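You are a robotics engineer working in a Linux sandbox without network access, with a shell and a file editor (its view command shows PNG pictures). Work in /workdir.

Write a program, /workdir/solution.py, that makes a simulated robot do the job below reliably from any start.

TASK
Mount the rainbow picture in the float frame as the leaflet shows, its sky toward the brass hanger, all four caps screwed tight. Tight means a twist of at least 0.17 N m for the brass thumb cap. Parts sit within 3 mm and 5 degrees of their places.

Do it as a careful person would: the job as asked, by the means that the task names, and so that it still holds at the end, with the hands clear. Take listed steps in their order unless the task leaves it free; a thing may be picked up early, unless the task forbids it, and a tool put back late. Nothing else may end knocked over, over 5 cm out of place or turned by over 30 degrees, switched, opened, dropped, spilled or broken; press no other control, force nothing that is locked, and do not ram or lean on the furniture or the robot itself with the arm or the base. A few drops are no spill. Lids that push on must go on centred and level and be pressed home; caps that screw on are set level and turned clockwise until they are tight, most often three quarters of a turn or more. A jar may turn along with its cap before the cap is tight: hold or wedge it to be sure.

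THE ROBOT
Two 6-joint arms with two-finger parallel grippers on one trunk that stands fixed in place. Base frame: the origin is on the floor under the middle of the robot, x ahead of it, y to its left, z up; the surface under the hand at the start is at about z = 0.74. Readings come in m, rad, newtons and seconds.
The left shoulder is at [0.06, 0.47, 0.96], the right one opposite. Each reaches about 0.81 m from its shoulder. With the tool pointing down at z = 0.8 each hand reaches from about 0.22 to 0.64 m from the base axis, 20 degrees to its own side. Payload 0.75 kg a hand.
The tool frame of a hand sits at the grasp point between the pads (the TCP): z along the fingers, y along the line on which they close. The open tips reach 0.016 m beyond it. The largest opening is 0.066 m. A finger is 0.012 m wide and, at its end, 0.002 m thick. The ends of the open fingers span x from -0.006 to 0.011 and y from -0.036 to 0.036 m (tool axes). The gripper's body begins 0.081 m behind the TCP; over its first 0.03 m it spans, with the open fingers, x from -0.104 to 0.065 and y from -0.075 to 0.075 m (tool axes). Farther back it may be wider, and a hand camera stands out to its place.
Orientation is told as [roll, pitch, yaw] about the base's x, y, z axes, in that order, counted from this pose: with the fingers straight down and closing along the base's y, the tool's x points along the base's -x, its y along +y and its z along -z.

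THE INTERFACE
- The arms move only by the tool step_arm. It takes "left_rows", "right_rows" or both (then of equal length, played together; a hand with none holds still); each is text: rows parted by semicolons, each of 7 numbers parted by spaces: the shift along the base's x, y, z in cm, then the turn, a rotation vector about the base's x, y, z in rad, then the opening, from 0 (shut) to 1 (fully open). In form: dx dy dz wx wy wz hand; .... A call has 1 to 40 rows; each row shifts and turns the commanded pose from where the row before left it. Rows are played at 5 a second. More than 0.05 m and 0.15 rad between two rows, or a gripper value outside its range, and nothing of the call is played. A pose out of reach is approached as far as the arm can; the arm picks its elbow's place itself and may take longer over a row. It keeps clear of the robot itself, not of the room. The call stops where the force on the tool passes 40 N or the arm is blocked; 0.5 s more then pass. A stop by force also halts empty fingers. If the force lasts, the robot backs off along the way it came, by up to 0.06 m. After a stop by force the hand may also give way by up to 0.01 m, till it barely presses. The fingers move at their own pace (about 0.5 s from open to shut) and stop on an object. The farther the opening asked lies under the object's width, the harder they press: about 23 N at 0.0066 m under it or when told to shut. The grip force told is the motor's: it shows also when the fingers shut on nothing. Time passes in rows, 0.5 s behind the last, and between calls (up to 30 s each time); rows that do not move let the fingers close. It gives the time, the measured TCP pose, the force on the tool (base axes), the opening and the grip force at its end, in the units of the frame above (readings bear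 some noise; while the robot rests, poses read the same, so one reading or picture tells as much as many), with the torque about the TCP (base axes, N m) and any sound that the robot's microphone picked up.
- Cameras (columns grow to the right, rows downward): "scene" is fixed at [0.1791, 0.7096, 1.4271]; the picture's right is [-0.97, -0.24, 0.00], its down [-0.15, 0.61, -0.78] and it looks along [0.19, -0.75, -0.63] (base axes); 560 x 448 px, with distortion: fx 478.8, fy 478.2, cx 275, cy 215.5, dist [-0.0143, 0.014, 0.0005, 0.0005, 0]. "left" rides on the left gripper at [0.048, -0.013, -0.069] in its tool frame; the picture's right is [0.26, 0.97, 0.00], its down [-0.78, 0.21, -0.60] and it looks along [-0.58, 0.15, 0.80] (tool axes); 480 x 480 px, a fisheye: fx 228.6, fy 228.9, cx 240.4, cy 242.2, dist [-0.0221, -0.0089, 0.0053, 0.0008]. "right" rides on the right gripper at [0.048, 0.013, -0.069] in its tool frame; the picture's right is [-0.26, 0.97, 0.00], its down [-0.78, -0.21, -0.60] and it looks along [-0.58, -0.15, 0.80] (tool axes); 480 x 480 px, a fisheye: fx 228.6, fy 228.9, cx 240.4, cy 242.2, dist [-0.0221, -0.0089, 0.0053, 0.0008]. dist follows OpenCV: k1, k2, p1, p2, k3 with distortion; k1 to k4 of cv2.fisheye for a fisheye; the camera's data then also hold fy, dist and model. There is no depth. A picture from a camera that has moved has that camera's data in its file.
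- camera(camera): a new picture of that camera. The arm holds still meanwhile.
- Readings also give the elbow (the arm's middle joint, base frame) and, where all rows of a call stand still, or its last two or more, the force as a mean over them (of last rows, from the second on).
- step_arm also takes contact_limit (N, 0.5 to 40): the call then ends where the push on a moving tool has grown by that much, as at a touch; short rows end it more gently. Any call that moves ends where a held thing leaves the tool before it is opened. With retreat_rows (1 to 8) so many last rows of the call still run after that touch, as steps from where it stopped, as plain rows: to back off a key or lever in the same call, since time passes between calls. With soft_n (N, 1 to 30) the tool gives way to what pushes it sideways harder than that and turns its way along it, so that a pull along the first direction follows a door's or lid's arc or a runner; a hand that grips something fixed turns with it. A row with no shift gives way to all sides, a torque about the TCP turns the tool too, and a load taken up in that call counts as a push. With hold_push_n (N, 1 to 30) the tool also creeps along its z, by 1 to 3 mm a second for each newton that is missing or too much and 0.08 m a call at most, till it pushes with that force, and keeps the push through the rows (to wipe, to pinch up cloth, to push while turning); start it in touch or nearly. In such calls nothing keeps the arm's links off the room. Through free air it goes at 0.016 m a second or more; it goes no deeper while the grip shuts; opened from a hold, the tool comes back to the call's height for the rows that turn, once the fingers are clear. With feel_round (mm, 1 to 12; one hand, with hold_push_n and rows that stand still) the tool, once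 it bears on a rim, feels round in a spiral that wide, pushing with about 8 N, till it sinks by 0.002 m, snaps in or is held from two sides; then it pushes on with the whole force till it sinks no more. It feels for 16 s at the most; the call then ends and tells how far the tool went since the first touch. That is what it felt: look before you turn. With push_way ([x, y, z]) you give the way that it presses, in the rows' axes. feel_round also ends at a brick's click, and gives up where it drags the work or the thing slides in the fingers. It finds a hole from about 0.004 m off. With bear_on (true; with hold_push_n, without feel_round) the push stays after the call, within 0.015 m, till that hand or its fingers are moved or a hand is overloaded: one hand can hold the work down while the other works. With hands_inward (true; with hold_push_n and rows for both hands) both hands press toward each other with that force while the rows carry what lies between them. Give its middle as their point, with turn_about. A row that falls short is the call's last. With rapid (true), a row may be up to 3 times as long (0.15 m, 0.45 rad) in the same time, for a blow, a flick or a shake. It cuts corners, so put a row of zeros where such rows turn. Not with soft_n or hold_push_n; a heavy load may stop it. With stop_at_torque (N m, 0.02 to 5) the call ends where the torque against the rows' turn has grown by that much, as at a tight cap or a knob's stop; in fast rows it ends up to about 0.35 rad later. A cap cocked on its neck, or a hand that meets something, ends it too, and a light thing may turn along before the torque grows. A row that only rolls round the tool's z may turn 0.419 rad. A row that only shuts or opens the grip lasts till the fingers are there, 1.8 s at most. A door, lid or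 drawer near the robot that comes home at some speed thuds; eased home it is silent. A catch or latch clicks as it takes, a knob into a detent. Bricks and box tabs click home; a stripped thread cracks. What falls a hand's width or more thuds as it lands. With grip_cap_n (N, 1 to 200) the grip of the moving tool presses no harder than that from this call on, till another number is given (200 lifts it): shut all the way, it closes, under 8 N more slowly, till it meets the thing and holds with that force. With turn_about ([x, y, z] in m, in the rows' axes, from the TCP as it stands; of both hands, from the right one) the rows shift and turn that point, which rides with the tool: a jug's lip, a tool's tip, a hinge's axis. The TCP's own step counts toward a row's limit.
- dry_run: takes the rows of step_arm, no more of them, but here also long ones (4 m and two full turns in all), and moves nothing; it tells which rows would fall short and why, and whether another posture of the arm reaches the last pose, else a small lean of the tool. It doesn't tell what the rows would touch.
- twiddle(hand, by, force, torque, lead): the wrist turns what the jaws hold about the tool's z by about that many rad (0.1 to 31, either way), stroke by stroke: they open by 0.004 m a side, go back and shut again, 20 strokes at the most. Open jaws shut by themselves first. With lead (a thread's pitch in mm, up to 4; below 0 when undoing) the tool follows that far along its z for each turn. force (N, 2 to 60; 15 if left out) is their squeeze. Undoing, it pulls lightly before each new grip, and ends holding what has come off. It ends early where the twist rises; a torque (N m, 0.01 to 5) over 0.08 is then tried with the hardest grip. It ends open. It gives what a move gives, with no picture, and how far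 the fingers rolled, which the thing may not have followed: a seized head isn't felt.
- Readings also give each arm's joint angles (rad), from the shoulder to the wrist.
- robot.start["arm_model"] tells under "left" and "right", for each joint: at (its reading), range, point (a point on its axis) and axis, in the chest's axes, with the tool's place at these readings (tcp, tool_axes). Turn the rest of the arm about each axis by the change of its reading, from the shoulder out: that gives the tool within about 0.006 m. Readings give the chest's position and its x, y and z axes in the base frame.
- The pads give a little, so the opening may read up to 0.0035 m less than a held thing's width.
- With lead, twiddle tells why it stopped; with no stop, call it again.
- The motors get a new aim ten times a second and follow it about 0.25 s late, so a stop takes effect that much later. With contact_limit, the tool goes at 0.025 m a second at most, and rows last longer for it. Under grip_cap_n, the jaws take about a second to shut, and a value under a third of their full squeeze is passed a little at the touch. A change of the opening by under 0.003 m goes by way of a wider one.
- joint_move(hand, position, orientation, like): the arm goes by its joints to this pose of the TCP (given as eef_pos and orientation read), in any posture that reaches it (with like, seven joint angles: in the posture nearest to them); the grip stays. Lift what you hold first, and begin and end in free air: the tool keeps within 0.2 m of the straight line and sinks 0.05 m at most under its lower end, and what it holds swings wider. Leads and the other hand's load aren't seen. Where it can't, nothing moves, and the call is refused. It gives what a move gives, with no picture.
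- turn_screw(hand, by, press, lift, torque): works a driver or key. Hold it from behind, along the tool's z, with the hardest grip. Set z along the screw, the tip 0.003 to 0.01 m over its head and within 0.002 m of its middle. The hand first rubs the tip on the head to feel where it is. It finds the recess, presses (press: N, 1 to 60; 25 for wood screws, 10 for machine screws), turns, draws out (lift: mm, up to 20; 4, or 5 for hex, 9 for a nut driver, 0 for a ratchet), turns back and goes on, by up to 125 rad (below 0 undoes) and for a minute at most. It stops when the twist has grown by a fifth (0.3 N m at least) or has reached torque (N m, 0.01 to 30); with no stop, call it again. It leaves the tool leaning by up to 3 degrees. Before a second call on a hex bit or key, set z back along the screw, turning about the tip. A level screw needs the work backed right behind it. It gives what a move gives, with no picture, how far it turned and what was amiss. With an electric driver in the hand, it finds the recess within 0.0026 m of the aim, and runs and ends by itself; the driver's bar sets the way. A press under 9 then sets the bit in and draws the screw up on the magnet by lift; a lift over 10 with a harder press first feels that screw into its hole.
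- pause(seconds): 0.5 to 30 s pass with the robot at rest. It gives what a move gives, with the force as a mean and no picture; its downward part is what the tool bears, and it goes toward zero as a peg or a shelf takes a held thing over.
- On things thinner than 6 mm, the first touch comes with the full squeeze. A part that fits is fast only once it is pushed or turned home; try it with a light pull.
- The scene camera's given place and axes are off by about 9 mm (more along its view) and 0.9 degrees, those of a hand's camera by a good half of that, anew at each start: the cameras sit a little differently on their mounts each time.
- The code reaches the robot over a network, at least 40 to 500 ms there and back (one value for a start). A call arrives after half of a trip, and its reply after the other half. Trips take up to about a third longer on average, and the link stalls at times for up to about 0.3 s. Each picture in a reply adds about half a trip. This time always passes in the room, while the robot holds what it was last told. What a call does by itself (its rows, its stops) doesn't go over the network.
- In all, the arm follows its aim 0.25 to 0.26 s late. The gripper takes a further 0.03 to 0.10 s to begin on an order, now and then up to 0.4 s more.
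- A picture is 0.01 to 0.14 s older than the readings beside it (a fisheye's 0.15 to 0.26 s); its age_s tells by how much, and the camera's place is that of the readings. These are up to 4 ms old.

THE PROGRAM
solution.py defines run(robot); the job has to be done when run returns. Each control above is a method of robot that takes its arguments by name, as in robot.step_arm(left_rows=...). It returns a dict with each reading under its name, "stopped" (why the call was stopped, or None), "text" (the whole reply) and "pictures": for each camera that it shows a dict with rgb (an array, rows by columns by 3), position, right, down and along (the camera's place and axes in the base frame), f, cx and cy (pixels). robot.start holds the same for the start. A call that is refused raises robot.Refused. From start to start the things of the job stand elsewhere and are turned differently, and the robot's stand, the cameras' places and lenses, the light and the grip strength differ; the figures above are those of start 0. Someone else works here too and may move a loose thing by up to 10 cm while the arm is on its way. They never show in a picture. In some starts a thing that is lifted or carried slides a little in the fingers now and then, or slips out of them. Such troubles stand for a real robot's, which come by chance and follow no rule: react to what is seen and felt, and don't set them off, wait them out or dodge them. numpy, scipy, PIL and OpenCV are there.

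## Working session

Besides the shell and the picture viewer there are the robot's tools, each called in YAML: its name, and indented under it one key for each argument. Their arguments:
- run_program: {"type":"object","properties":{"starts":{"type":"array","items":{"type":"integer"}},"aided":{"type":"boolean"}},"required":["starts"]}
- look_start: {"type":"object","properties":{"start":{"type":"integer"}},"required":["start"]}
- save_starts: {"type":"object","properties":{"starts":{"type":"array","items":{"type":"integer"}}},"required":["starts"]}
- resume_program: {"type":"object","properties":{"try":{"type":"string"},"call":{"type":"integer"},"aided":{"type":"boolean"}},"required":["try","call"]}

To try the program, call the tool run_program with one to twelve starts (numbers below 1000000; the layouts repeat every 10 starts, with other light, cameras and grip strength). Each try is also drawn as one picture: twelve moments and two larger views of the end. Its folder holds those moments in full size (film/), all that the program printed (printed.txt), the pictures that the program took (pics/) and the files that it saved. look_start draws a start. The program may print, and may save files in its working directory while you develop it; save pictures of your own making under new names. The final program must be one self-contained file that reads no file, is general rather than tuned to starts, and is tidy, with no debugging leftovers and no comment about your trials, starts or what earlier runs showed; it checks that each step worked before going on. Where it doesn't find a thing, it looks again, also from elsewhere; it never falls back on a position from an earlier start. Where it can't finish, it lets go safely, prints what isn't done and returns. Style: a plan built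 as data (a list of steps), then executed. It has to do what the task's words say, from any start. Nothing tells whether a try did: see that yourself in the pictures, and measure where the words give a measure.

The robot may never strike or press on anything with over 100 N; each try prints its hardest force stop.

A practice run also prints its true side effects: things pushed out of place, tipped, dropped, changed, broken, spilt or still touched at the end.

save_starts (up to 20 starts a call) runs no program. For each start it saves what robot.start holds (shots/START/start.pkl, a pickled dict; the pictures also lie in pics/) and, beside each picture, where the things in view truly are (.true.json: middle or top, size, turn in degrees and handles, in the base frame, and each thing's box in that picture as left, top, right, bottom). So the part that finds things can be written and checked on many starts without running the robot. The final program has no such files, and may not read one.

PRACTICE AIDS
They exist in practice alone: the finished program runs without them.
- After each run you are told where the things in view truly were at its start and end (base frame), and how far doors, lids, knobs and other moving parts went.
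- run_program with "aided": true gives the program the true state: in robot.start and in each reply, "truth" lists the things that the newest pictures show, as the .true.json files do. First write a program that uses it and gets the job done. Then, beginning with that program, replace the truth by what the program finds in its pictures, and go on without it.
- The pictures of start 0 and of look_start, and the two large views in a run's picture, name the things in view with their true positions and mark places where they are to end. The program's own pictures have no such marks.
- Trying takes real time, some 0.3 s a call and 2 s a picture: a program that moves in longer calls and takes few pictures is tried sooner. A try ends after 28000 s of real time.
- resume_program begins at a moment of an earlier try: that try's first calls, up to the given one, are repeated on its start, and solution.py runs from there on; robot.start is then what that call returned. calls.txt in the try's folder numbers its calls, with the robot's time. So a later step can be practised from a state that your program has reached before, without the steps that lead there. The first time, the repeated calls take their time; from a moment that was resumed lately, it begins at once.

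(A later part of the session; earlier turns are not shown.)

```bash
cd /workdir && cat src/40_arm* src/80_screw* src/90_plan*
```

```text
# ---------------------------------------------------------------- the arms

FULL_WIDTH, TIP, LONGEST_ROW = 0.066, 0.016, (0.049, 0.148)
MOUNTS = {"left": pose([0.0476, -0.0127, -0.069], turn([-0.544, -0.418, 1.2645])),
          "right": pose([0.0476, 0.0127, -0.069], turn([-0.449, -0.5825, 1.7593]))}
DEAD_BAND, DEAD_BAND_PER_SAG = np.array([4.3, 3.5, 2.2, 0.6, 0.8, 4.0]) * 1e-3, 0.47
ROBOT_STAND = np.array([[-1.0, -1.0, 0.0], [0.17, 1.0, 0.84]])
JOINTS_LOW = np.array([-2.9, -0.7, 0.55, -2.9, 0.22, -2.95])
JOINTS_HIGH = np.array([2.9, 1.215, 2.75, 2.9, 2.15, 2.95])
FINGER_BLADE = np.array([[-2.4, 0, 16], [7.3, 0, 16], [-2.4, 2, 16], [7.3, 2, 16], [13.7, 16, -16], [-14, 16, -16],
                         [-28, 7, -55], [20, 7, -55], [16, 30, -55], [-28, 30, -55]]) * 1e-3
FINGER_HEEL = np.array([[x, y, z] for x in (-22, 16)
                        for y, z in ((16, -17), (27, -22), (36, -29), (40, -40), (40, -62), (8, -62))]) * 1e-3

# A finger's cross-sections: z, least x, greatest x, thickness.
FINGER_SECTIONS = np.array([[-80, -28, 20, 33], [-55, -28, 20, 33], [-30, -20, 16, 31], [-22, -17, 15, 27],
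                            [-16, -14, 13.7, 16], [16, -3, 8, 2.3]]) * 1e-3
# Opposite corners of the gripper's rail, side block, camera and wrist.
HAND_BOXES = np.array([[[-28, -75, -105], [24, 75, -81]], [[-104, -28, -135], [-28, 28, -92]],
                       [[24, -30, -100], [65, 30, -66]], [[-32, -32, -225], [32, 32, -105]]]) * 1e-3


def finger_solids(width):
    return [(solid + Y * width / 2) * (1, sign, 1) for sign in (1, -1) for solid in (FINGER_BLADE, FINGER_HEEL)]


def lattice(low, high, spacing):
    """Points on the faces of a box, no farther apart than spacing."""
    runs = [np.linspace(a, b, int(np.ceil((b - a) / spacing)) + 1) for a, b in zip(low, high)]
    points = np.array(list(itertools.product(*runs)))
    return points[((points == low) | (points == high)).any(1)]


@functools.cache
def hand_points(width):
    """Points on the skin of a hand, in tool axes."""
    finger = []
    for z in TIP + 0.008 - np.geomspace(0.008, 0.1, 16):
        low, high, thick = (np.interp(z, FINGER_SECTIONS[:, 0], column) for column in FINGER_SECTIONS.T[1:])
        finger += [(x, y + width / 2, z) for x, y in lattice((low, 0), (high, thick), 0.01)]
    return np.vstack([finger, np.multiply(finger, (1, -1, 1)), *(lattice(*box, 0.02) for box in HAND_BOXES)])


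def gravity_levers(hand, q):
    """The lever of the hand's weight about each joint, and that of the elbow's weight."""
    T, axes, points = chain(hand, q)
    return [(np.cross(weight - points, -Z) * axes).sum(1) for weight in (T[:3, 3] - 0.1 * T[:3, 2], points[2])]


class Fingers(Rigid):
    """The fingers' outline as their own camera sees it, in tool axes."""

    def __init__(self, width):
        super().__init__(np.eye(4))
        self.width = width

    def marks(self, eye):
        edges = (((5.2, 0, 16), (-0.3, 0, 16), (0, -1, 1), 0.001),
                 ((-3.2, 0.22, 13.8), (-18.9, 4.56, -30), (-1, -1, 0), 0.002),
                 ((7.65, 2.9, 14.1), (13.35, 15.0, -14.1), (1, 1, 0), 0.0015))
        return np.vstack([line_marks(*((np.array(end) * 1e-3 + Y * self.width / 2) * (1, sign, 1) for end in (a, b)),
                                     np.multiply(outward, (1, sign, 1)), spacing, tint=DARK, weight=3.0)
                          for sign in (1, -1) for a, b, outward, spacing in edges])


class Arm:
    """One arm, with a Kalman filter for what parts its readings from its true pose in kit axes.

    The errors: the base's pose (6), joint offsets (6), sag of four joints, the camera's mount (6).
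    """
    PRIOR = np.r_[0.02, 0.02, 0.006, 0.004, 0.004, 0.06,
                  0.01, 0.01, 0.012, 0.04, 0.04, 0.04, [0.006] * 4, [0.005] * 3, [0.005] * 3]
    UNMODELLED = np.r_[[0.0008] * 3, [0.004] * 3]

    def __init__(self, hand):
        self.hand = hand
        self.base = pose(-Z * TABLE_HEIGHT)
        self.errors = np.zeros(len(self.PRIOR))
        self.doubt = np.diag(self.PRIOR ** 2)
        self.reading = self.aim = self.width = self.torque = None
        self.drift = np.zeros(6)
        self.opening = FULL_WIDTH
        self.mount_known = False
        self.load = self.hold = None

    def read(self, reply):
        get = lambda name: np.array(reply[f"{self.hand}_{name}"], float)
        told = pose(get("eef_pos"), Rotation.from_euler("xyz", get("orientation")).as_matrix() @ DOWN)
        angles = np.delete(get("joint angles"), 2)
        solved = backward(self.hand, told, angles)
        self.reading = angles if solved is None or np.abs(solved - angles).max() > 0.02 else solved
        self.width, self.torque = float(get("gripper_width")), get("ft_torque")

    def offsets(self, q, errors):
        levers = gravity_levers(self.hand, q)[0][1:5] / (0.5, 0.3, 0.1, 0.1)
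        return errors[6:12] + np.r_[0, errors[12:16] * levers, 0]

    def stand(self, errors):
        return pose(errors[:3], turn(errors[3:6])) @ self.base

    def tool(self, q, errors=None):
        errors = self.errors if errors is None else errors
        return self.stand(errors) @ forward(self.hand, q + self.offsets(q, errors))

    def mount(self, errors=None):
        return nudged(MOUNTS[self.hand], (self.errors if errors is None else errors)[16:])

    @property
    def T(self):
        """Where the tool is meant to be."""
        return self.tool(self.aim)

    @property
    def actual(self):
        return self.tool(self.reading)

    @property
    def root(self):
        return carry(self.stand(self.errors), shoulder(self.hand))

    def solids(self):
        """The corners of convex solids round the hand and the forearm, in kit axes."""
        boxes = [np.array(list(itertools.product(*box.T))) for box in HAND_BOXES]
        cube = np.array(list(itertools.product((-0.03, 0.03), repeat=3)))
        elbow, wrist = carry(self.stand(self.errors), chain(self.hand, self.reading)[2][2:4])
        hand = [carry(self.actual, solid) for solid in finger_solids(self.width) + boxes]
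        return [*hand, np.vstack([elbow + cube, wrist + cube])]

    def stand_clearance(self, points):
        return box_distance(carry(inverse(self.stand(self.errors)), points), *ROBOT_STAND)

    def joints(self, T, near=None):
        q = backward(self.hand, inverse(self.stand(self.errors)) @ T, near)
        return None if q is None else q - self.offsets(q - self.offsets(q, self.errors), self.errors)

    def room(self, T):
        """How far (rad) the joints stay from their limits at this pose; below 0 it is out of reach."""
        q = self.joints(T)
        return -1.0 if q is None else min((q - JOINTS_LOW).min(), (JOINTS_HIGH - q).min())

    def calibrate_mount(self, view):
        """Finds the camera's true place on the hand from the fingers in its picture."""
        fingers = Fingers(self.width)
        view.T, view.slack = MOUNTS[self.hand], slack(0.005, 0.005)
        fit = Fit([view], [fingers], reaches=(30, 10, 4, 2), guesses=200)
        self.mount_known = fit.support(fingers) > 0.6
        if self.mount_known:
            self.errors[16:] = gap(MOUNTS[self.hand], view.T)
            self.doubt[16:, 16:] = fit.spread(view)

    def predict(self, q):
        """The camera's pose at these readings, its slopes by the errors, and its covariance."""
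        camera = lambda errors: self.tool(q, errors) @ self.mount(errors)
        T = camera(self.errors)
        slopes = np.column_stack([gap(T, camera(self.errors + e * 1e-4)) * 1e4 for e in np.eye(len(self.errors))])
        return T, slopes, slopes @ self.doubt @ slopes.T + np.diag(self.UNMODELLED ** 2)

    def learn(self, slopes, before, step, after):
        gain = self.doubt @ slopes.T @ np.linalg.inv(before)
        self.errors = self.errors + gain @ step
        self.doubt = self.doubt - gain @ (before - after) @ gain.T
        self.doubt[:12, :12] += np.diag(np.r_[[1e-4] * 6, [3e-4] * 6] ** 2)

    def settle(self, q):
        """Takes in that the arm has come to rest at q in free air; half of a small miss is chance."""
        miss = np.linalg.norm(gap(forward(self.hand, q), forward(self.hand, self.aim)) * np.repeat((1.0, 0.08), 3))
        self.aim = self.aim + (q - self.aim) * np.interp(miss, (0.002, 0.006), (0.55, 1.0))

    def command(self):
        """The pose to ask for, so that the soft joints stop at the aim despite weight and friction."""
        hand, elbow = gravity_levers(self.hand, self.aim)
        sag = hand * (0, 0.027, 0.035, 0.07, 0.07, 0) + elbow * (0, 0.038, 0, 0, 0, 0)
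        return forward(self.hand, self.aim - sag + (DEAD_BAND + DEAD_BAND_PER_SAG * np.abs(sag)) * self.drift)

    def rows(self, path, openings):
        """The rows that lead along a joint path."""
        rows, last = [], self.command()
        for q, opening in zip(path, openings):
            self.drift = np.clip(self.drift + (q - self.aim) / 0.0006, -1, 1)
            self.aim, self.opening = q, opening
            step = gap(last, self.command())
            step /= max(1.0, *np.linalg.norm(step.reshape(2, 3), axis=1) / LONGEST_ROW)
            last = nudged(last, step)
            rows.append(" ".join(f"{v:.5f}" for v in (*step[:3] * 100, *step[3:], opening / FULL_WIDTH)))
        return ";".join(rows)


# ---------------------------------------------------------------- screwing the caps

SCREW_OPENING, TIGHT_TWIST, SHORT_STROKE = 0.042, 0.17, 0.72


def screwing_pose(centre, yaw, lean):
    return pose(centre, turn(Z * yaw)) @ inverse(shifted(grasp(Cap, lean), -X * 0.0012))


def best_stroke(rig, cap):
    """The arm, its lean, the middle yaw and the sweep of the best stroke on this cap."""
    options = []
    for arm, lean in itertools.product(rig.arms, (0.0, 0.2, 0.35, 0.5, 0.65, 0.8)):
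        radial, centre = bearing(cap.place - arm.root), np.r_[cap.place[:2], Cap.seat]

        def free(swing):
            T = screwing_pose(centre, radial + swing, lean)
            return arm.room(T) > 0.12 and strain(rig, arm, T, SCREW_OPENING, [cap]) < np.inf

        ends = [max([0, *itertools.takewhile(free, way * np.arange(0.0, 2.8, 0.1))], key=abs) for way in (1, -1)]
        options.append(((ends[0] - ends[1]) * (1 - 0.7 * lean), arm, lean, radial + np.mean(ends), ends[0] - ends[1]))
    worth, *stroke = max(options, key=lambda option: option[0])
    if worth < 0.2:
        raise Trouble("a cap is out of reach")
    return stroke


class Screwing:
    """A hand at work on the cap of one stud. Its yaw falls as it turns the cap clockwise."""

    def __init__(self, rig, index):
        self.rig, self.index, self.back, self.cap = rig, index, rig.kit.back, rig.kit.back.on_stud(Cap, index)
        self.arm, self.lean, self.middle, self.sweep = best_stroke(rig, self.cap)
        self.yaw = None

    def pose(self, yaw):
        height = np.interp(self.cap.turned, (0, Cap.thread), (Cap.rest, Cap.seat))
        return screwing_pose(self.back.stud(self.index, height), yaw, self.lean)

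    def swing(self, yaw, *shifts):
        """Turns the hand about the cap to this yaw, going over from the first shift to the second."""
        stages = zip(np.linspace(self.yaw, yaw, 16), np.linspace(*shifts, 16))
        self.rig.move(self.arm, *[shifted(self.pose(yaw), shift) for yaw, shift in stages][1:], pace=FAST)
        self.yaw = yaw

    def surround(self, yaw):
        """Brings the open jaws round the cap at this yaw."""
        if self.yaw is None:
            self.rig.clear_way(self.arm)
            approach(self.rig, self.arm, lambda: self.pose(yaw), SCREW_OPENING)
            self.yaw = yaw
        else:
            self.swing(yaw, Z * 0.004, 0.0)
            close_in(self.rig, self.arm, lambda: self.pose(yaw))

    @contextlib.contextmanager
    def gripped(self, yaw):
        """Holds the cap, from this yaw on, for one stroke, which may shove the frame."""
        self.surround(yaw)
        self.rig.grip(self.arm, 0.0)
        self.back.play = SHOVE
        if not holding(self.arm, Cap, pose()):
            if self.cap.turned > 2 * np.pi:
                raise Trouble("the jaws missed a cap")
            del self.back.mounted[self.cap]
            lose(self.rig, self.arm, self.cap, self.back.stud(self.index), "was not caught on its stud")
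        yield
        self.rig.grip(self.arm, SCREW_OPENING)

    def run_down(self):
        """Turns the cap down its thread in long strokes, each of which draws the frame a little toward its place."""
        count = int(np.ceil((Cap.thread - self.cap.turned) / self.sweep - 0.01))
        for left in range(count, 0, -1):
            stroke = (Cap.thread - self.cap.turned) / left
            with self.gripped(self.middle + stroke / 2):
                homeward = np.clip(STUDS[self.index] - self.back.stud(self.index, 0.0), -0.0015, 0.0015)
                self.swing(self.yaw - stroke, 0.0, homeward + Z * (Cap.seat - Cap.rest) * stroke / Cap.thread)
                self.cap.turned += stroke

    def twists(self):
        """Makes a short stroke in three pushes, and gives the twist that the wrist tells after each."""
        for yaws in self.yaw - np.arange(1, 7).reshape(3, 2) * SHORT_STROKE / 6:
            whole = self.rig.follow(self.arm, [(self.pose(yaw), self.arm.opening) for yaw in yaws])
            self.yaw = yaws[-1]
            yield -self.arm.torque @ forward(self.arm.hand, self.arm.reading)[:3, 2] / np.cos(self.lean)
            if not whole or self.arm.width < 2 * Cap.radius - 0.003:
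                break

    def tighten(self):
        """Returns whether the cap has stood the twist in three strokes, beyond what empty jaws feel.

        The pads slip on a tight cap and shove it aside, so the strokes are short and come from all sides.
        """
        self.surround(self.middle + SHORT_STROKE / 2)
        friction, stood = np.mean(list(self.twists())), 0
        spread = max(0.0, self.sweep - SHORT_STROKE) * (0.2 if self.lean else 0.48)
        for stroke in range(10):
            with self.gripped(self.middle + SHORT_STROKE / 2 - spread * np.sin(2.2 * stroke)):
                stood += max(self.twists()) - friction > TIGHT_TWIST
            self.rig.look(self.arm)
            if stood == 3:
                break
        return stood == 3


def screw_cap(rig, index):
    """Puts a cap on a stud and screws it tight."""
    mount_part(rig, Cap, index)
    screwing = Screwing(rig, index)
    screwing.run_down()
    if not screwing.tighten():
        print("A cap is screwed down, but the fingers slip on it before the full twist is felt.")
    rig.move(screwing.arm, aloft(screwing.arm.T))


# ---------------------------------------------------------------- the plan

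CORNERS = ("top left", "top right", "bottom left", "bottom right")
PLAN = [
    ("find the frame", find_frame),
    ("find the parts", take_stock),
    ("check which way the picture lies", check_sky),
    ("make room for the picture", make_room, Panel),
    ("mount the picture", mount_plate, Panel),
    ("seat the picture", seat_plate, Panel),
    *((f"put on the {corner} spacer", mount_part, Spacer, index) for index, corner in enumerate(CORNERS)),
    ("make room for the pane", make_room, Pane),
    ("mount the pane", mount_plate, Pane),
    ("seat the pane", seat_plate, Pane),
    *((f"screw on the {corner} cap", screw_cap, index) for index, corner in enumerate(CORNERS)),
]
ATTEMPTS = 4


def let_go(rig):
    """Puts down whatever is held, and lifts the hands clear."""
    for arm in sorted(rig.arms, key=lambda arm: arm.load is None):
        with contextlib.suppress(*rig.mishaps):
            if isinstance(arm.load, Plate):
                lay_back(rig, arm)
            elif arm.load:
                put_down(rig, arm)
            rig.grip(arm, max(arm.opening, SCREW_OPENING))
            rig.park(arm)


def perform(rig, name, action, *arguments):
    """Tries one step of the plan a few times. Returns whether it worked."""
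    for _ in range(ATTEMPTS):
        try:
            find_strays(rig)
            action(rig, *arguments)
            return True
        except rig.mishaps as trouble:
            print(f"While trying to {name}: {trouble}.")
            let_go(rig)
    return False


def run(robot):
    rig = Rig(robot)
    left = list(itertools.dropwhile(lambda step: perform(rig, *step), PLAN))
    let_go(rig)
    print("Not done: " + "; ".join(step[0] for step in left) if left else "The picture is mounted.")
```

```bash
cd /workdir && cat src/70_small* dev/harness.py
```

```text
# ---------------------------------------------------------------- moving spacers and caps

SPINS = [pose(axes=turn(Z * angle)) for angle in np.arange(36) * np.pi / 18]
DETOUR_COST, HOVER = 2.5, 0.028
Transfer = collections.namedtuple("Transfer", "cost arm part hold start goal")


def strain(rig, arm, T, opening, but=(), limit=np.inf):
    """How awkward this pose of a hand is; infinite over the limit, out of reach, or where it would touch something."""
    lean = np.arccos(np.clip(-T[2, 2], -1, 1))
    if lean > 1.25 or lean ** 2 >= limit or np.linalg.norm(carry(T, -Z * HAND_LENGTH) - arm.root) > UPPER_ARM + FOREARM:
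        return np.inf
    room = arm.room(T)
    cost = lean ** 2 + np.interp(room, (0.0, 0.08, 0.22), (1.5, 0.4, 0.0))
    if room < 0.02 or cost >= limit or arm.room(aloft(T)) < -0.03:
        return np.inf
    points = carry(T, hand_points(opening))
    margins = np.interp(hand_points(opening)[:, 2], (-0.05, TIP), (0.006, 0.001))
    spare = (np.minimum(rig.kit.clearance(points, but), arm.stand_clearance(points)) / margins).min()
    return cost + 0.5 * max(0.0, 2.5 - spare) + 50 * trespass(points).max() if spare > 1 else np.inf


def grasp(kind, lean):
    """A part's pose in the jaws of a hand that leans so far from its axis; the tips stay off the floor."""
    tilt = abs(wrap(4 * lean) / 4)
    beyond = (kind.height / 2 - 0.0035 - 0.005 * np.sin(tilt)) / np.cos(tilt)
    return pose([0.0018, 0.0, TIP - beyond], aim_axes(0.0, lean).T)


def clear_opening(kind):
    return 2 * kind.radius + 0.014


def on_its_side(kind):
    return pose(axes=turn(Y * (np.pi / 2 - kind.rake)))


def stances(part, skew):
    """The part's poses with a level y axis; the jaws may turn a lying one by skew as they close."""
    if part.lying:
        turned = pose(part.place, turn(Z * (bearing(part.axis) + skew)))
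        poses = [turned @ on_its_side(part) @ spin for spin in SPINS[::18]]
    else:
        poses = [pose(part.place, np.eye(3) if part.axis[2] > 0 else DOWN) @ spin for spin in SPINS]
    return poses + [T @ UPEND for T in poses if isinstance(part, Spacer)]


def easiest(rig, arm, part, hold, poses, limit=np.inf):
    """The least strain of holding the part so in one of the poses, and that pose."""
    best = np.inf, poses[0]
    for T in poses:
        cost = strain(rig, arm, T @ inverse(hold), clear_opening(part), [part], min(limit, best[0]))
        if cost < best[0] - 0.02:
            best = cost, T
    return best


def ways_to_take(rig, part, thorough=False):
    """The ways that a hand can take the part, the easiest first; where they are few, the search is thorough.

    High grips, skew grips, grips on the end faces and those that bring the camera low cost extra.
    """
    if part.lying:
        lifts, skews, quarters = [0.0] + [0.002] * thorough, [0.0, -0.35, 0.35] + [-0.2, 0.2] * thorough, [0, 1, -1]
    else:
        lifts, skews, quarters = [0.0, 0.003] + [0.006] * thorough, [0.0], [0]
    ways = []
    for arm, lift, skew, quarter in itertools.product(rig.arms, lifts, skews, quarters):
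        poses = [shifted(T, Z * lift) for T in stances(part, skew)]
        for lean in np.linspace(-np.pi, np.pi, 192 if thorough else 64, endpoint=False):
            hold = grasp(part, lean) @ pose(axes=turn(X * quarter * np.pi / 2))
            cost, raised = easiest(rig, arm, part, hold, poses)
            cost += 230 * lift + 2 * abs(skew) + 0.5 * abs(quarter) + 3 * max(0.0, np.sin(lean)) ** 2
            if cost < np.inf:
                start = shifted(raised, -Z * lift)
                ways.append(Transfer(cost, arm, part, hold @ inverse(raised) @ start, start, None))
    return sorted(ways, key=lambda way: way.cost) if thorough or len(ways) > 4 else ways_to_take(rig, part, True)


def best_transfer(rig, ways, goals):
    """The easiest of the ways to take a part that also brings it to one of the goal poses."""
    best = Transfer(np.inf, *[None] * 5)
    for way in itertools.takewhile(lambda way: way.cost < best.cost, ways):
        cost, goal = easiest(rig, way.arm, way.part, way.hold, goals, best.cost - way.cost)
        if way.cost + cost < best.cost:
            best = way._replace(cost=way.cost + cost, goal=goal)
    return best


def stud_goals(kit, kind, index):
    return [pose(kit.back.stud(index, STUD_TOP + kind.height / 2 - kind.entry)) @ spin for spin in SPINS]


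def free_spots(rig, part):
    """Places on the board with room round them, the nearest to both arms first."""
    kit = rig.kit
    grid = np.array(list(itertools.product(np.linspace(-0.125, 0.125, 11), np.linspace(-0.36, 0.36, 25), [BOARD_TOP])))
    spots = carry(kit.board.T, grid)
    others = [thing for thing in kit.obstacles() if thing not in (part, kit.board)]
    room = np.min([thing.distance(spots + Z * 0.015) for thing in others], axis=0)
    spots = [spot for spot in spots[room > 0.038] if not in_the_way(rig, Cap(pose(spot + Z * Cap.radius)))]
    return sorted(spots, key=lambda spot: max(np.linalg.norm(spot - arm.root) for arm in rig.arms))


def resting_goals(part, spots, lying=False):
    posture, rise = (on_its_side(part), part.radius) if lying else (pose(), part.height / 2)
    return [pose(spot + Z * rise) @ spin @ posture for spot in spots for spin in SPINS]


def lose(rig, arm, part, point, reason):
    """Gives a part up, finds it anew, and ends the attempt."""
    arm.load = None
    rig.kit.parts = [other for other in rig.kit.parts if other is not part]
    rig.grip(arm, clear_opening(part))
    search_near(rig, part, point)
    raise Trouble(f"a {part.name} {reason}")


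def holding(arm, part, hold):
    span = part.height if abs(hold[1, 2]) > 0.7 else 2 * part.radius
    return abs(arm.width + 0.001 - span) < 0.003


def way_out(rig, transfer):
    """The way up, straight if that is free, along which the hand and the part keep clear of everything."""
    arm, part, T = transfer.arm, transfer.part, transfer.start @ inverse(transfer.hold)
    points = np.vstack([carry(T, hand_points(clear_opening(part))), part.skin()])
    rises = np.arange(0.006, HOVER, 0.002)[:, None, None]
    ways = [Z + heading(angle) * slant for slant in (0.5, 1.0) for angle in np.arange(8) * np.pi / 4]
    easy = [way for way in ways
            if strain(rig, arm, shifted(T, way * HOVER), clear_opening(part), [part]) < transfer.cost + 1]
    return max([Z, *easy], key=lambda way: min(0.003, rig.kit.clearance(points + way * rises, [part]).min()))


def pick(rig, transfer):
    """Closes in on the part picture by picture, and takes it."""
    kit, arm, part = rig.kit, transfer.arm, transfer.part
    grip, up = inverse(part.T) @ transfer.start @ inverse(transfer.hold), way_out(rig, transfer)
    over = lambda height: shifted(part.T, up * height) @ grip
    rig.clear_way(arm)
    rig.travel(arm, shifted(over(HOVER), Z * 0.032), clear_opening(part))
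    for height in (HOVER, 0.0, 0.0, 0.0, 0.0):
        view, before = rig.look(arm), part.T
        steep = unit(view.place - part.place)[2] > 0.55
        if refit(kit, [view], part, 0.005 if height else 0.0025) < (0.25 if steep else 0.12):
            lose(rig, arm, part, part.place, "was no longer in its place")
        part.T = part.T if steep else before
        if np.linalg.norm(gap(view.tool, over(0.0))[:3]) < 0.0016:
            break
        rig.descend(arm, over(height), Z if height else up)
    else:
        view = rig.look(arm)
    rig.grip(arm, 0.0)
    if up is not Z:
        rig.move(arm, over(HOVER))
    if not holding(arm, part, transfer.hold):
        lose(rig, arm, part, part.place, "was not caught")
    kit.parts.remove(part)
    arm.load, part.laid = part, over(0.0) @ transfer.hold
    arm.hold = part.caught = pose((inverse(view.tool) @ part.T)[:3, 3] * (1, 0, 1), transfer.hold[:3, :3])


def check_load(rig, arm):
    if not holding(arm, arm.load, arm.hold):
        lose(rig, arm, arm.load, arm.T[:3, 3], "slipped out of the hand")


def watch_load(rig, arm, look):
    """Takes a picture and finds how the part sits in the jaws, where it may have slid."""
    check_load(rig, arm)
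    part, view, results = arm.load, look(arm), []
    in_tool = np.kron(np.eye(2), view.tool[:3, :3])
    for shift, spin, search in ((0.001, 0.015, ((5, 3, 2), 0)), (0.003, 0.15, ((14, 4, 2), 150))):
        part.T, part.slack = view.tool @ part.caught, in_tool @ slack((shift, 0.0004, shift), (0, spin, 0))
        results.append((Fit([view], [part], (), *search).support(part), inverse(view.tool) @ part.T))
    (firm, arm.hold), (slid, hold) = results
    if slid > firm + 0.12:
        arm.hold = part.caught = hold
    part.T, part.slack = view.tool @ arm.hold, slack()


def steer(rig, arm, goal, tolerance):
    """Brings the held part to the pose that goal() gives."""
    for _ in range(3):
        rig.descend(arm, goal() @ inverse(arm.hold))
        watch_load(rig, arm, rig.look)
        if np.linalg.norm(gap(arm.load.T, goal())[:2]) < tolerance:
            return


def bring(rig, arm, goal):
    """Carries the held part to a little above the goal."""
    rig.clear_way(arm)
    rig.travel(arm, shifted(goal, Z * 0.025) @ inverse(arm.hold))
    watch_load(rig, arm, rig.look)


def release(rig, arm, goal):
    """Lets the part go, rises, and checks that it has stayed at the pose that goal() gives."""
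    part, arm.load = arm.load, None
    rig.grip(arm, clear_opening(part))
    rig.move(arm, aloft(arm.T), pace=FAST)
    view = rig.look(arm)
    part.T = goal()
    if refit(rig.kit, [view], part, 0.003) < 0.5 and not shows_at(rig, arm, part, goal):
        lose(rig, arm, part, part.place, "did not stay where it was put")


def set_down(rig, arm, goal):
    part = arm.load
    bring(rig, arm, goal)
    steer(rig, arm, lambda: shifted(goal, Z * 0.006), 0.004)
    rig.move(arm, shifted(goal, -Z * 0.001) @ inverse(arm.hold), pace=CREEP)
    release(rig, arm, lambda: goal)
    rig.kit.parts.append(part)


def put_down(rig, arm):
    """Frees the hand of a small part, at worst where it was taken from, and has a new look at it."""
    check_load(rig, arm)
    part = arm.load
    goals = [part.laid, *resting_goals(part, free_spots(rig, part)[::8])]
    set_down(rig, arm, easiest(rig, arm, part, arm.hold, goals)[1])
    rig.kit.parts.remove(part)
    rig.kit.parts.append(inspect(rig, part) or part)


def put_aside(rig, part):
    """Moves a part to where both hands reach it, upright if that can be done in one go."""
    spots, ways = free_spots(rig, part), ways_to_take(rig, part)
    upright, lying = (best_transfer(rig, ways, resting_goals(part, spots[:9:3], posture)) for posture in (False, True))
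    transfer = upright if upright.cost < lying.cost + DETOUR_COST else lying
    if transfer.cost == np.inf:
        lose(rig, rig.nearest(part.place), part, part.place, "cannot be reached")
    pick(rig, transfer)
    set_down(rig, transfer.arm, transfer.goal)


def slip_on(rig, arm, index, axes):
    """Lowers the held part over a stud. Returns whether it has gone on."""
    part, back = arm.load, rig.kit.back
    touch = STUD_TOP + part.height / 2
    for attempt in range(10):
        aside = heading(2.4 * attempt) * 0.0012 * (attempt > 2)
        at = lambda height: pose(back.stud(index, touch + height) + aside, axes)
        steer(rig, arm, lambda: at(0.005), 0.0012)
        check_in_place(rig.kit, part.place)
        rig.move(arm, at(-part.entry) @ inverse(arm.hold), pace=CREEP)
        watch_load(rig, arm, rig.peek)
        if part.place[2] < touch - 0.5 * part.entry:
            return True
    return False


def choose_transfer(rig, kind, index):
    """Shares the loose parts out among the studs still bare; this stud's part is brought nearer if need be."""
    kit = rig.kit
    for _ in range(4):
        parts = [part for part in kit.parts if isinstance(part, kind)]
        studs = range(index, len(STUDS))[:len(parts)]
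        takes = [ways_to_take(rig, part) for part in parts]
        table = [[best_transfer(rig, ways, stud_goals(kit, kind, stud)) for stud in studs] for ways in takes]
        costs = np.minimum([[transfer.cost for transfer in row] for row in table],
                           [[DETOUR_COST + (ways[0].cost if ways else 99)] for ways in takes])
        chosen, *_ = min(itertools.permutations(range(len(parts)), len(studs)),
                         key=lambda order: sum(costs[row, column] for column, row in enumerate(order)))
        if table[chosen][0].cost <= costs[chosen, 0]:
            return table[chosen][0]
        put_aside(rig, parts[chosen])
    raise Trouble(f"no {kind.name} can be brought to the stud")


def mount_part(rig, kind, index):
    """Puts a spacer or a cap on a stud."""
    kit = rig.kit
    if kit.back.on_stud(kind, index):
        return
    take_stock(rig, kind)
    transfer = choose_transfer(rig, kind, index)
    arm, part, axes = transfer.arm, transfer.part, transfer.goal[:3, :3]
    pick(rig, transfer)
    bring(rig, arm, transfer.goal)
    if not slip_on(rig, arm, index, axes):
        raise Trouble(f"the {kind.name} would not go on its stud")
    depths = np.arange(0.004, part.place[2] - kind.rest - 0.001, 0.002)
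    lower = [shifted(arm.T, -Z * depth) for depth in depths]
    lower = list(itertools.takewhile(lambda T: strain(rig, arm, T, clear_opening(part)) < np.inf, lower))
    if lower:
        rig.move(arm, lower[-1], pace=CREEP)
    release(rig, arm, lambda: pose(kit.back.stud(index, kind.rest)))
    part.T = pose(kit.back.stud(index, kind.rest))
    kit.back.mount(part)

# ======== dev harness
import pickle, time, traceback
class Rec:
    def __init__(s,robot):
        s.r=robot; s.start=robot.start; s.Refused=robot.Refused; s.log=[('start',{},{})]; s.truth=robot.start.get('truth') or []; s.out=open('out.txt','w'); s.t=0; s.views=[]; s.depth=0; s.snaps={}
        b=[t for t in s.truth if 'board' in t['name']]
        s.O=np.array(b[0]['centre'])*(1,1,0)+(.01,0,.74) if b else None
    def __getattr__(s,n):
        def f(**k):
            r=getattr(s.r,n)(**k); s.log.append((n,k,{a:b for a,b in r.items() if a not in('pictures','text','arm_model')})); s.t=r.get('time',s.t)
            if n!='camera': s.last=r
            if r.get('truth'): s.truth=r['truth']
            ex={a:b for a,b in r.items() if a not in('stopped','text','time','truth','pictures','taken','arm_model','stops so far') and not a.startswith(('left_','right_','chest','left joints','right joints')) and 'mean' not in a}
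            if r.get('stopped') or ex: s.say('!!',n,r.get('stopped'),ex)
            return r
        return f
    def say(s,*a):
        f=lambda x:'%.2f'%x if isinstance(x,(float,np.floating)) else '['+' '.join('%.1f'%v for v in x.ravel())+']' if isinstance(x,np.ndarray) else x
        print(len(s.log)-1,' '*s.depth,*map(f,a),file=s.out,flush=True)
    def things(s,name): return [(np.array(t['centre'])-s.O,t['yaw'],t['tilt']) for t in s.truth if name in t['name']]
    def tell(s,name,near=None):
        T=s.things({'picture':'gem','pane':'acrylic'}.get(name,name))
        if near is not None: T=sorted(T,key=lambda t:np.linalg.norm(t[0]-near))[:1]
        return ' '.join('T(%.0f %.0f %.0f y%.0f t%.0f)'%(*t[0]*1e3-(12*(name=='back'),0,0),t[1],t[2]) for t in T)
    def save(s): pickle.dump(dict(log=s.log,views=s.views,O=s.O,snaps=s.snaps),open('log.pkl','wb'))
def freeze(rig,ns=None):
    import io
    ns=ns or globals(); f=io.BytesIO(); p=type('P',(pickle.Pickler,),dict(persistent_id=lambda s,o:o.__name__ if isinstance(o,type) and o.__name__ in('Arm','Kit','Board','Back','Rests','Panel','Pane','Spacer','Cap') else None))(f); p.dump((rig.kit,rig.arms)); return f.getvalue()
def thaw(b):
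    import io
    return type('U',(pickle.Unpickler,),dict(persistent_load=lambda s,n:globals()[n]))(io.BytesIO(b)).load()
def hook(owner,name,after=None,before=None):
    d=globals() if owner is None else None; f=d[name] if d else getattr(owner,name)
    def g(*a,**k):
        if before: before(*a,**k)
        r=f(*a,**k)
        if after: after(r,*a,**k)
        return r
    if d: d[name]=g
    else: setattr(owner,name,g)
def desc(p): return 'None' if p is None else '%s%s(%.0f %.0f %.0f)%s'%(p.name,'L%.0f'%np.degrees(bearing(p.axis)) if p.lying else 'U'*int(p.axis[2]<0),*p.place*1e3,'%.2f'%p.shown if hasattr(p,'shown') else '')
def trace(R):
    import sys
    caller=lambda:sys._getframe(3).f_code.co_name
    def loc(v,rig,arm,view,screens=()):
        v.fit=fits[-1]; R.view=v; R.views.append(dict(n=len(R.log)-1,hand=arm.hand,T=v.T,tool=v.tool,sup=v.fit.support(v),back=rig.kit.back.T,width=arm.width,free=np.packbits(v.free),act=arm.actual,aim=arm.T))
        if not v.placed or v.fit.support(rig.kit.back)<.4 and v.fit.tally(rig.kit.back)[1]>30: R.say('weak view',arm.hand,v.fit.support(v),[np.int32(v.fit.tally(b)).tolist() for b in rig.kit.landmarks()])
    hook(Rig,'locate',loc)
    for n in('perform','pick','best_stroke','approach'): hook(None,n,before=lambda rig,*a,n=n:R.snaps.update({len(R.log)-1:freeze(rig)}))
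    hook(None,'perform',before=lambda rig,name,*a:R.say('==',name,'t=%.0f'%R.t,rig.kit.back.place[:2]*1e3,np.degrees(bearing(rig.kit.back.T[:3,0])),R.tell('back')))
    hook(None,'collect',lambda r,rig,*a:R.say('parts',*map(desc,rig.kit.parts)))
    hook(None,'inspect',lambda r,rig,g:R.say('inspect',desc(g),'->',desc(r),R.tell(g.name,g.place)))
    hook(None,'hollowness',lambda r,k,v,p,e:r and p.name=='cap' and R.say(' hollow',e,np.array(r)*10))
    hook(None,'refit',lambda r,k,v,p,reach:caller()!='examine' and R.say(' refit',caller(),r,p.place*1e3,R.tell(p.name,p.place),'sup',v[0].fit.support(v[0])))
    hook(None,'pick',lambda r,rig,t:R.say(' caught',t.arm.width*1e3,(t.arm.hold-t.hold)[:3,3]*1e3),lambda rig,t:R.say('pick',desc(t.part),t.arm.hand,'cost',t.cost,'lean %.0f'%np.degrees(np.arctan2(-t.hold[0,2],-t.hold[2,2]))))
    fits=[]
    hook(Fit,'__init__',lambda r,s,*a,**k:(fits.append(s),len(fits)>3 and fits.pop(0)))
    hook(None,'watch_load',lambda r,rig,arm,look:R.say(' load',caller(),*[f.support(arm.load) for f in fits[-2:]],gap(arm.load.caught,arm.hold)[[0,1,2,4]]*1e3,'at',arm.load.place*1e3,R.tell(arm.load.name,arm.load.place),'sup',R.view.fit.support(R.view)))
    hook(None,'fit_plate',lambda r,k,p,*a:(caller()!='spot_plates' or r>.45) and R.say(' plate',caller(),r,(p.place+.002*Z)*1e3,np.degrees(turn_vector(p.T[:3,:3])),R.tell(p.name),R.tell('back')))
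    hook(None,'lift_plate',lambda r,rig,arm,p:R.say(' lifted',arm.width*1e3,R.tell(p.name)))
    for n in('hook_on','let_down','slip_on'): hook(None,n,lambda r,*a,n=n:R.say(n,r))
    hook(None,'lose',before=lambda rig,arm,p,pt,why:R.say('LOST',desc(p),why,arm.width*1e3,R.tell(p.name,pt)))
    def rel(arm):
        c=R.things('cap')
        return R.tell('cap',arm.actual[:3,3]) if c else ''
    def rely(s): return min(R.things('cap'),key=lambda t:np.linalg.norm(t[0]-s.back.stud(s.index)))[1]-R.things('back')[0][1] if R.things('cap') and R.things('back') else 0
    dl=lambda s:int((s.cap.__dict__.setdefault('y0',rely(s))-rely(s)+180)%360-180)
    hook(Screwing,'__init__',lambda r,s,*a:R.say('screwing',s.arm.hand,s.lean,s.sweep,dl(s)))
    hook(Screwing,'swing',lambda r,s,*a:s.arm.opening==0 and R.say(' turn',dl(s),'M',s.arm.torque*100,'w',s.arm.width*1e3,R.last[s.arm.hand+'_grasp_force'],rel(s.arm),s.back.place[:2]*1e3))
    tw0=Screwing.twists
    def tw(s):
        o=[(t,dl(s),s.arm.width*1e3) for t in tw0(s)]; R.say(' air' if s.arm.opening else ' twist',*['%d/%.0f/%.1f'%(d,t*100,w) for t,d,w in o],rel(s.arm)); return [t for t,*_ in o]
    Screwing.twists=tw
    hook(Screwing,'tighten',lambda r,s:R.say('tight',r,dl(s),'F',R.last[s.arm.hand+'_grasp_force']))
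    hook(None,'way_out',lambda r,*a:r is not Z and R.say(' way',r*10))
    hook(None,'close_in',lambda r,rig,arm,goal:R.say(' close',arm.hand[0],gap(goal(),R.view.tool)[:3]*1e3))
    hook(None,'lopsidedness',lambda r,*a:R.say(' lop',r))
    hook(Trouble,'__init__',before=lambda s,*a:R.say('TROUBLE',*a))
    for f in globals().get('TRACERS',[]): f(R)
run0=run
def run(robot):
    global R
    R=Rec(robot); trace(R)
    try: run0(R)
    except Exception: R.say(traceback.format_exc()); raise
    finally: R.say('end t=%.0f'%R.t); R.save()
```

```bash
cd /workdir && cat src/30_things* src/60_find*
```

```text
# ---------------------------------------------------------------- the kit
# Kit axes: the origin lies on the table under the frame's place on the board, x toward the hanger, z up.

TABLE_HEIGHT = 0.74
BOARD_HALF, BOARD_TOP, BOARD_PLACE = np.array([0.1593, 0.3994, 0.0]), 0.009, np.array([-0.01, 0.0, 0.0])
BACK_HALF, BACK_TOP = np.array([0.0898, 0.1145, 0.0]), 0.0222
HANGER = np.array([[0.075, -0.016, BOARD_TOP], [0.115, 0.016, 0.026]])
PLATE_HALF, PLATE_THICK = np.array([0.075, 0.1, 0.0]), 0.004
PICTURE_HALF = np.array([0.0557, 0.0697, 0.0])
REST_PLACES = np.array([[-0.07, 0.27, 0.033], [-0.07, -0.27, 0.033]])
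STUD_TOP, STUD_RADIUS, HOLE_RADIUS = 0.0587, 0.0028, 0.0039
STUDS = np.array([[x, y, 0.0] for x in (0.06, -0.06) for y in (0.085, -0.085)])


def outline_marks(half, low, high, eye, spacing, **style):
    """The outline of a slab: a side's lower edge where the side faces the eye, else its upper one."""
    rows = []
    for normal, along in ((X, Y), (-X, Y), (Y, X), (-Y, X)):
        middle, run = normal * half, along * half * 0.97
        middle = middle + Z * (low if (eye - middle) @ normal > 0 else high)
        rows.append(line_marks(middle - run, middle + run, normal, spacing, **style))
    return np.vstack(rows)


def flank_marks(foot, radius, low, high, eye, spacing, **style):
    """The two straight sides of an upright cylinder's outline."""
    toward = (eye - foot) * (1, 1, 0)
    share = min(radius / (np.linalg.norm(toward) + 1e-9), 0.99)
    rows = []
    for sign in (1, -1):
        normal = unit(toward) * share + sign * np.cross(Z, unit(toward)) * np.sqrt(1 - share ** 2)
        side = foot + normal * radius
        rows.append(line_marks(side + Z * low, side + Z * high, normal, spacing, **style))
    return np.vstack(rows)


def box_distance(points, low, high):
    """Signed distances from the box between these two corners."""
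    beyond = np.maximum(low - points, points - high)
    return np.linalg.norm(np.maximum(beyond, 0), axis=-1) + np.minimum(beyond.max(-1), 0)


def post_distance(points, radius, low, high):
    """Signed distances from a cylinder round the z axis."""
    flat = np.stack([np.hypot(points[..., 0], points[..., 1]), points[..., 2]], -1)
    return box_distance(flat, np.array([-radius, low]), np.array([radius, high]))


def sliding(shift, spin=0.0):
    """The slack of something that lies on a level surface."""
    return slack((shift, shift, 0), (0, 0, spin))


class Slab(Rigid):
    """Something flat. Since it was last seen it may have slid by play, and so many pictures have missed it."""
    half, low, high, play, misses = None, 0.0, 0.0, 0.0006, 0

    def bounds(self):
        return Z * self.low - self.half, Z * self.high + self.half

    def distance(self, points):
        return box_distance(self.local(points), *self.bounds())

    def hides(self, eye, points):
        eye, points = self.local(eye), self.local(points)
        low, high = self.bounds()
        rim = np.array([0.0015, 0.0015, 0.0])
        a, b = ((corner - eye) / (points - eye + 1e-12) for corner in (low - rim, high + rim))
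        enters, leaves = np.minimum(a, b).max(-1), np.maximum(a, b).min(-1)
        return (enters < leaves) & (enters < 0.98) & (leaves > 0)

    def spans(self, points, margin=0.0):
        return (np.abs(self.local(points)[..., :2]) < self.half[:2] + margin).all(-1)


class Board(Slab):
    half, high = BOARD_HALF, BOARD_TOP

    def marks(self, eye):
        return outline_marks(self.half, self.low, self.high, eye, 0.01, tint=WARM)


class Rests(Slab):
    """The pair of bars that a plate is laid out on."""
    half, low = np.array([0.042, 0.057, 0.0]), -0.024


class Back(Slab):
    """The frame's back with its studs, and what has been mounted on it."""
    name, half, low, high = "frame", BACK_HALF, BOARD_TOP, BACK_TOP

    def __init__(self, T):
        super().__init__(T)
        self.mounted = {}

    def mount(self, thing):
        self.mounted[thing] = inverse(self.T) @ thing.T

    def marks(self, eye):
        panels = [carry_marks(T, thing.marks(carry(inverse(T), eye), holes=False))
                  for thing, T in self.mounted.items() if isinstance(thing, Panel)]
        return np.vstack([outline_marks(self.half, self.low, self.high, eye, 0.005, tint=DARK), *panels])

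    def stud(self, index, height=STUD_TOP):
        return carry(self.T, STUDS[index] + Z * height)

    def on_stud(self, kind, index):
        """The part of this kind that is on the stud, or None."""
        return next((thing for thing, T in self.mounted.items()
                     if isinstance(thing, kind) and np.linalg.norm((T[:3, 3] - STUDS[index])[:2]) < thing.radius), None)

    def distance(self, points):
        local = self.local(points)
        studs = post_distance(np.abs(local) - STUDS[0], STUD_RADIUS, 0, STUD_TOP)
        return np.min([super().distance(points), studs, box_distance(local, *HANGER)], axis=0)


class Plate(Slab):
    """A plate with four holes and its origin in the middle of its underside.

    That ends at the height seat; the hands then have to stay over the height stack.
    """
    half, high = PLATE_HALF, PLATE_THICK


class Panel(Plate):
    name, seat, stack = "picture", BACK_TOP, 0.026

    def marks(self, eye, holes=True):
        rings = [ring_marks(hole + Z * PLATE_THICK, HOLE_RADIUS, 8, tint=NO_BLUE)
                 for hole in STUDS if holes and np.linalg.norm(hole - eye) < 0.2]
        return np.vstack([outline_marks(self.half, 0.0038, 0.0038, eye, 0.006, tint=WHITE),
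                          outline_marks(PICTURE_HALF, 0.0044, 0.0044, eye, 0.006, tint=GEMS, weight=0.6), *rings])


class Pane(Plate):
    name, seat, stack = "pane", 0.0442, 0.068

    def marks(self, eye):
        """The green rim: a line from afar, a band with an outer and an inner edge from near by."""
        if np.linalg.norm(eye) > 0.175:
            return outline_marks(self.half - (0.0005, 0.0004, 0), 0.0022, 0.0022, eye, 0.005, tint=GREEN, kind=RIDGE)
        outer = outline_marks(self.half, self.low, self.high, eye, 0.007, tint=GREEN)
        inner = outline_marks(self.half - (0.0011, 0.0011, 0), self.high, self.low, eye, 0.007, tint=np.negative(GREEN))
        return np.vstack([outer, inner])

    def hides(self, eye, points):
        return np.zeros(points.shape[:-1], bool)


class Part(Rigid):
    """A small round part with its origin in its middle and z along its axis.

    It is lowered by entry over a stud's top, and comes to the height rest when it is let go.
    When it lies on its side, its axis rises by the angle rake.
    """
    radius = height = chamfer = None

    @property
    def axis(self):
        return self.T[:3, 2]

    @property
    def lying(self):
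        return abs(self.axis[2]) < 0.7

    def distance(self, points):
        return post_distance(self.local(points), self.radius, -self.height / 2, self.height / 2)

    def skin(self):
        rings = [ring_marks(Z * self.height * level, self.radius, 12) for level in (-0.4, 0.0, 0.4)]
        return carry(self.T, np.vstack([np.zeros(3), *np.vstack(rings)[:, :3]]))

    def marks(self, eye):
        face = Z * np.copysign(self.height / 2, eye[2])
        inset, sight = face - unit(face) * self.chamfer, unit(eye - face)
        rim = ring_marks(face, self.radius - self.chamfer, 20, kind=ANY)
        near, far = (ring_marks(end, self.radius, 20, kind=ANY) for end in (inset, -inset))
        facing, endwise = rim[:, 6:9] @ sight, sight @ unit(face)
        if endwise < 0.45:
            rows = [rim[facing < -0.2], ring_marks(-face, self.radius - self.chamfer, 20, kind=ANY)[facing > 0.2]]
        else:
            rows = [rim, near[(facing < 0) & (self.chamfer > 0.001)], far[facing > (self.chamfer < 0.001) * 0.2]]
        if facing.max() > 0.25:
            ends = 0.9 * abs(inset[2])
            rows.append(flank_marks(np.zeros(3), self.radius, -ends, ends, eye, 0.0025 / facing.max(), kind=ANY))
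        if endwise > 0.3 and self.bore(face[2]):
            rows.append(ring_marks(face, self.bore(face[2]), 10, tint=DARK))
        return np.vstack(rows)


class Spacer(Part):
    name, radius, height, chamfer = "spacer", 0.009, 0.018, 0.0004
    entry, rest, rake = 0.01, 0.0352, 0.0

    @staticmethod
    def bore(end):
        return 0.0039


class Cap(Part):
    name, radius, height, chamfer = "cap", 0.0119, 0.015, 0.0018
    entry, rest, rake = 0.007, 0.0604, 0.087
    seat, thread, turned = 0.0557, 8 * np.pi, 0.0

    @staticmethod
    def bore(end):
        return 0.0035 * (end < 0)


class Kit:
    """Where everything is believed to be."""

    def __init__(self):
        self.board, self.back = Board(pose(BOARD_PLACE)), Back(pose())
        self.rests = [Rests(pose(place)) for place in REST_PLACES]
        self.known, self.plates, self.parts, self.reserved = {}, [], [], []

    def loose(self):
        """The large things that may slide on the board."""
        return [self.back, *self.plates]

    def landmarks(self):
        return [self.board, *self.loose()]

    def screens(self):
        """What may hide an edge."""
        return [self.back, *self.plates, *self.rests]

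    def obstacles(self):
        for thing, T in self.back.mounted.items():
            thing.T = self.back.T @ T
        return [self.board, self.back, *self.rests, *self.plates, *self.parts, *self.back.mounted, *self.reserved]

    def clearance(self, points, but=()):
        """Each point's distance from the table and the things on it."""
        distances = [thing.distance(points) for thing in self.obstacles() if thing not in but]
        return np.min([points[..., 2], *distances], axis=0)

    def missing(self):
        """The kinds of small part of which fewer than four are known."""
        things = [*self.parts, *self.back.mounted]
        return [kind for kind in (Spacer, Cap) if sum(isinstance(thing, kind) for thing in things) < len(STUDS)]

    def floor(self, points):
        """The height of what a small part at each point stands on."""
        slabs = [thing for thing in self.obstacles() if isinstance(thing, (Board, Back, Plate))]
        return np.max([slab.spans(points) * (slab.place[2] + slab.high) for slab in slabs], axis=0)


def trespass(points):
    """How far points stray from the room over the board, outside which other things may stand."""
    x, y, z = np.moveaxis(points - BOARD_PLACE, -1, 0)
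    beyond, beside = x - BOARD_HALF[0], np.abs(y) - BOARD_HALF[1]
    excess = [beyond - 0.035 - 0.45 * z, np.minimum(beside - 0.025, 0.085 - z), beside - 0.17]
    return np.maximum(0, np.max(excess, axis=0))


# ---------------------------------------------------------------- finding things

# What each hand looks at on its own side: x, y, the camera's distance, its twist and its lean.
SURVEY = ((-0.1, 0.16, 0.26, -0.7, -0.1), (0.15, 0.04, 0.22, -0.4, 0.2), (0.13, 0.18, 0.2, 0.3, 0.15),
          (0.12, 0.35, 0.2, 1.2, 0.0), (-0.08, 0.38, 0.19, -0.9, -0.2), (-0.12, 0.27, 0.21, 0.4, 0.0))
# Where a hand goes when it does not see the frame: its first joint, and its roll.
LOOKOUTS = ((0.7, 0.6), (0.3, 0.0), (1.0, 1.2), (0.6, -0.6))
WRIST_ERROR = 0.1


def frame_guesses(view):
    """Kit poses, in the view's axes, at which a dark rectangle lies on something light."""
    across = np.linspace(-0.7, 0.7, 4)
    inside = np.array([(x, y, 0) for x in across for y in across]) * BACK_HALF
    around = [normal * (BACK_HALF + 0.032) + along * BACK_HALF * share
              for normal, along in ((X, Y), (-X, Y), (Y, X), (-Y, X)) for share in across]
    places = np.array(list(itertools.product(np.arange(0.25, 0.7, 0.012), np.arange(-0.35, 0.35, 0.012), [0.0])))
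    guesses = []
    for yaw in np.linspace(-0.6, 0.6, 11):
        pixels = view.project(places[:, None] + np.vstack([inside, around]) @ turn(Z * yaw).T + Z * BACK_TOP)
        light = np.ma.masked_array(np.log(view.colours(pixels)[..., 1] + 12), ~view.shows(pixels))
        inner, sides = light[:, :16], light[:, 16:].reshape(-1, 4, 4).mean(2)
        contrast = (sides - inner.mean(1)[:, None]).filled(0.25).clip(max=1.0)
        scores = (contrast.mean(1) + contrast.min(1) - inner.std(1)).filled(-9) - 0.3 * abs(yaw)
        guesses += [(scores[k], places[k], yaw) for k in np.argsort(-scores)[:40]]
    distinct = []
    for _, place, yaw in sorted(guesses, key=lambda guess: -guess[0]):
        if len(distinct) < 4 and all(np.linalg.norm(place - T[:3, 3]) > 0.04 for T in distinct):
            distinct.append(pose(place, turn(Z * yaw)))
    return distinct


def spot_frame(rig, arm, picture):
    """How well the board and the frame show in this picture, and the kit's pose in base axes."""
    view, kit = rig.frame_view(arm, picture), rig.kit
    camera, results = view.T, []
    for guess in frame_guesses(view):
        view.T, view.slack = inverse(guess) @ camera, slack(0.012, 0.05)
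        kit.back.T, kit.back.slack = pose(), sliding(0.004, 0.02)
        fit = Fit([view], [kit.board, kit.back], [kit.back], (36, 12, 5, 3), 200)
        yaw = gap(view.T, camera)[5]
        level = turn(Z * (yaw - np.clip(yaw, -WRIST_ERROR, WRIST_ERROR)))
        place = (camera[:3, 3] - level @ view.place) * (1, 1, 0)
        shown = min(fit.tally(thing)[0] / (fit.tally(thing)[1] + 30) for thing in (kit.board, kit.back))
        results.append((shown, pose(place + Z * TABLE_HEIGHT, level)))
    kit.back.T = pose()
    return max(results, key=lambda result: result[0])


def find_frame(rig):
    """Sets up the kit's axes from the first pictures, or from further ones."""
    first = rig.robot.start["pictures"]
    results = [spot_frame(rig, arm, first[arm.hand]) for arm in rig.arms]
    for (swing, roll), arm in itertools.product(LOOKOUTS, rig.arms):
        if max(shown for shown, _ in results) > 0.4:
            break
        rig.clear_way(arm)
        rig.travel(arm, arm.tool(np.array([swing, 0.1, 1.5, 0.0, 1.45, roll])))
        results.append(spot_frame(rig, arm, rig.robot.camera(camera=arm.hand)["pictures"][arm.hand]))
    shown, place = max(results, key=lambda result: result[0])
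    if shown < 0.3:
        raise Trouble("the frame was not found")
    rig.kit.back.play = 0.004
    for arm in rig.arms:
        arm.base = inverse(place)
    spot_plates(rig.kit, [rig.locate(arm, rig.frame_view(arm, first[arm.hand])) for arm in rig.arms])


def fit_plate(kit, plate, views, guesses, doubt):
    """Sets the plate to the best fit near one of the guesses. Returns how well it shows there."""
    results = []
    for guess in guesses:
        plate.T, plate.slack = guess, doubt
        found, sought = Fit(views, [plate], kit.screens(), (28, 10, 5, 3), 100).tally(plate)
        results.append((found / (sought + 15), plate.T))
    shown, plate.T = max(results, key=lambda result: result[0])
    plate.slack = slack()
    return shown


def spot_plates(kit, views):
    """Looks on the rests for the plates that are not known yet."""
    for kind in (Panel, Pane):
        if kind not in kit.known:
            plate = kind(pose())
            if fit_plate(kit, plate, views, [rests.T for rests in kit.rests], sliding(0.01, 0.05)) > 0.45:
                plate.play = 0.002
                kit.known[kind] = plate
                kit.plates.append(plate)


def check_in_place(kit, point):
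    """Ends the attempt if the pictures keep missing the frame or plate next to this point."""
    thing = min(kit.loose(), key=lambda thing: thing.distance(point))
    if thing.misses > 2:
        raise Trouble(f"the {thing.name} is no longer in its place")


def find_strays(rig):
    """Looks round about for the frame or a plate that no longer shows in its place."""
    steps = np.linspace(-0.1, 0.1, 9)
    for thing in rig.kit.loose():
        if thing.misses:
            arm, before = rig.nearest(thing.place), thing.T
            rig.clear_way(arm)
            views = [rig.look_at(arm, thing.place, 0.24, twist) for twist in (-0.7, 0.7)]
            guesses = [shifted(before, (x, y, 0)) for x in steps for y in steps]
            if thing.misses and fit_plate(rig.kit, thing, views, guesses, sliding(0.015, 0.15)) < 0.45:
                thing.T = before
                raise Trouble(f"the {thing.name} was not found")
            thing.play, thing.misses = 0.003, 0


def survey(rig):
    """Pictures of the whole work place; each survey looks from elsewhere."""
    views, variant = [], next(rig.surveys)
    for arm in rig.arms:
        rig.clear_way(arm)
        side = SIDE[arm.hand]
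        for x, y, distance, twist, lean in SURVEY:
            point = np.array([x, -side * y, BOARD_TOP]) + heading(2.4 * variant) * 0.04 * (variant > 0)
            with contextlib.suppress(Trouble):
                views.append(rig.look_at(arm, point, distance, side * twist * (-1) ** variant, lean))
                spot_plates(rig.kit, views[-1:])
    return [view for view in views if view.placed]
```

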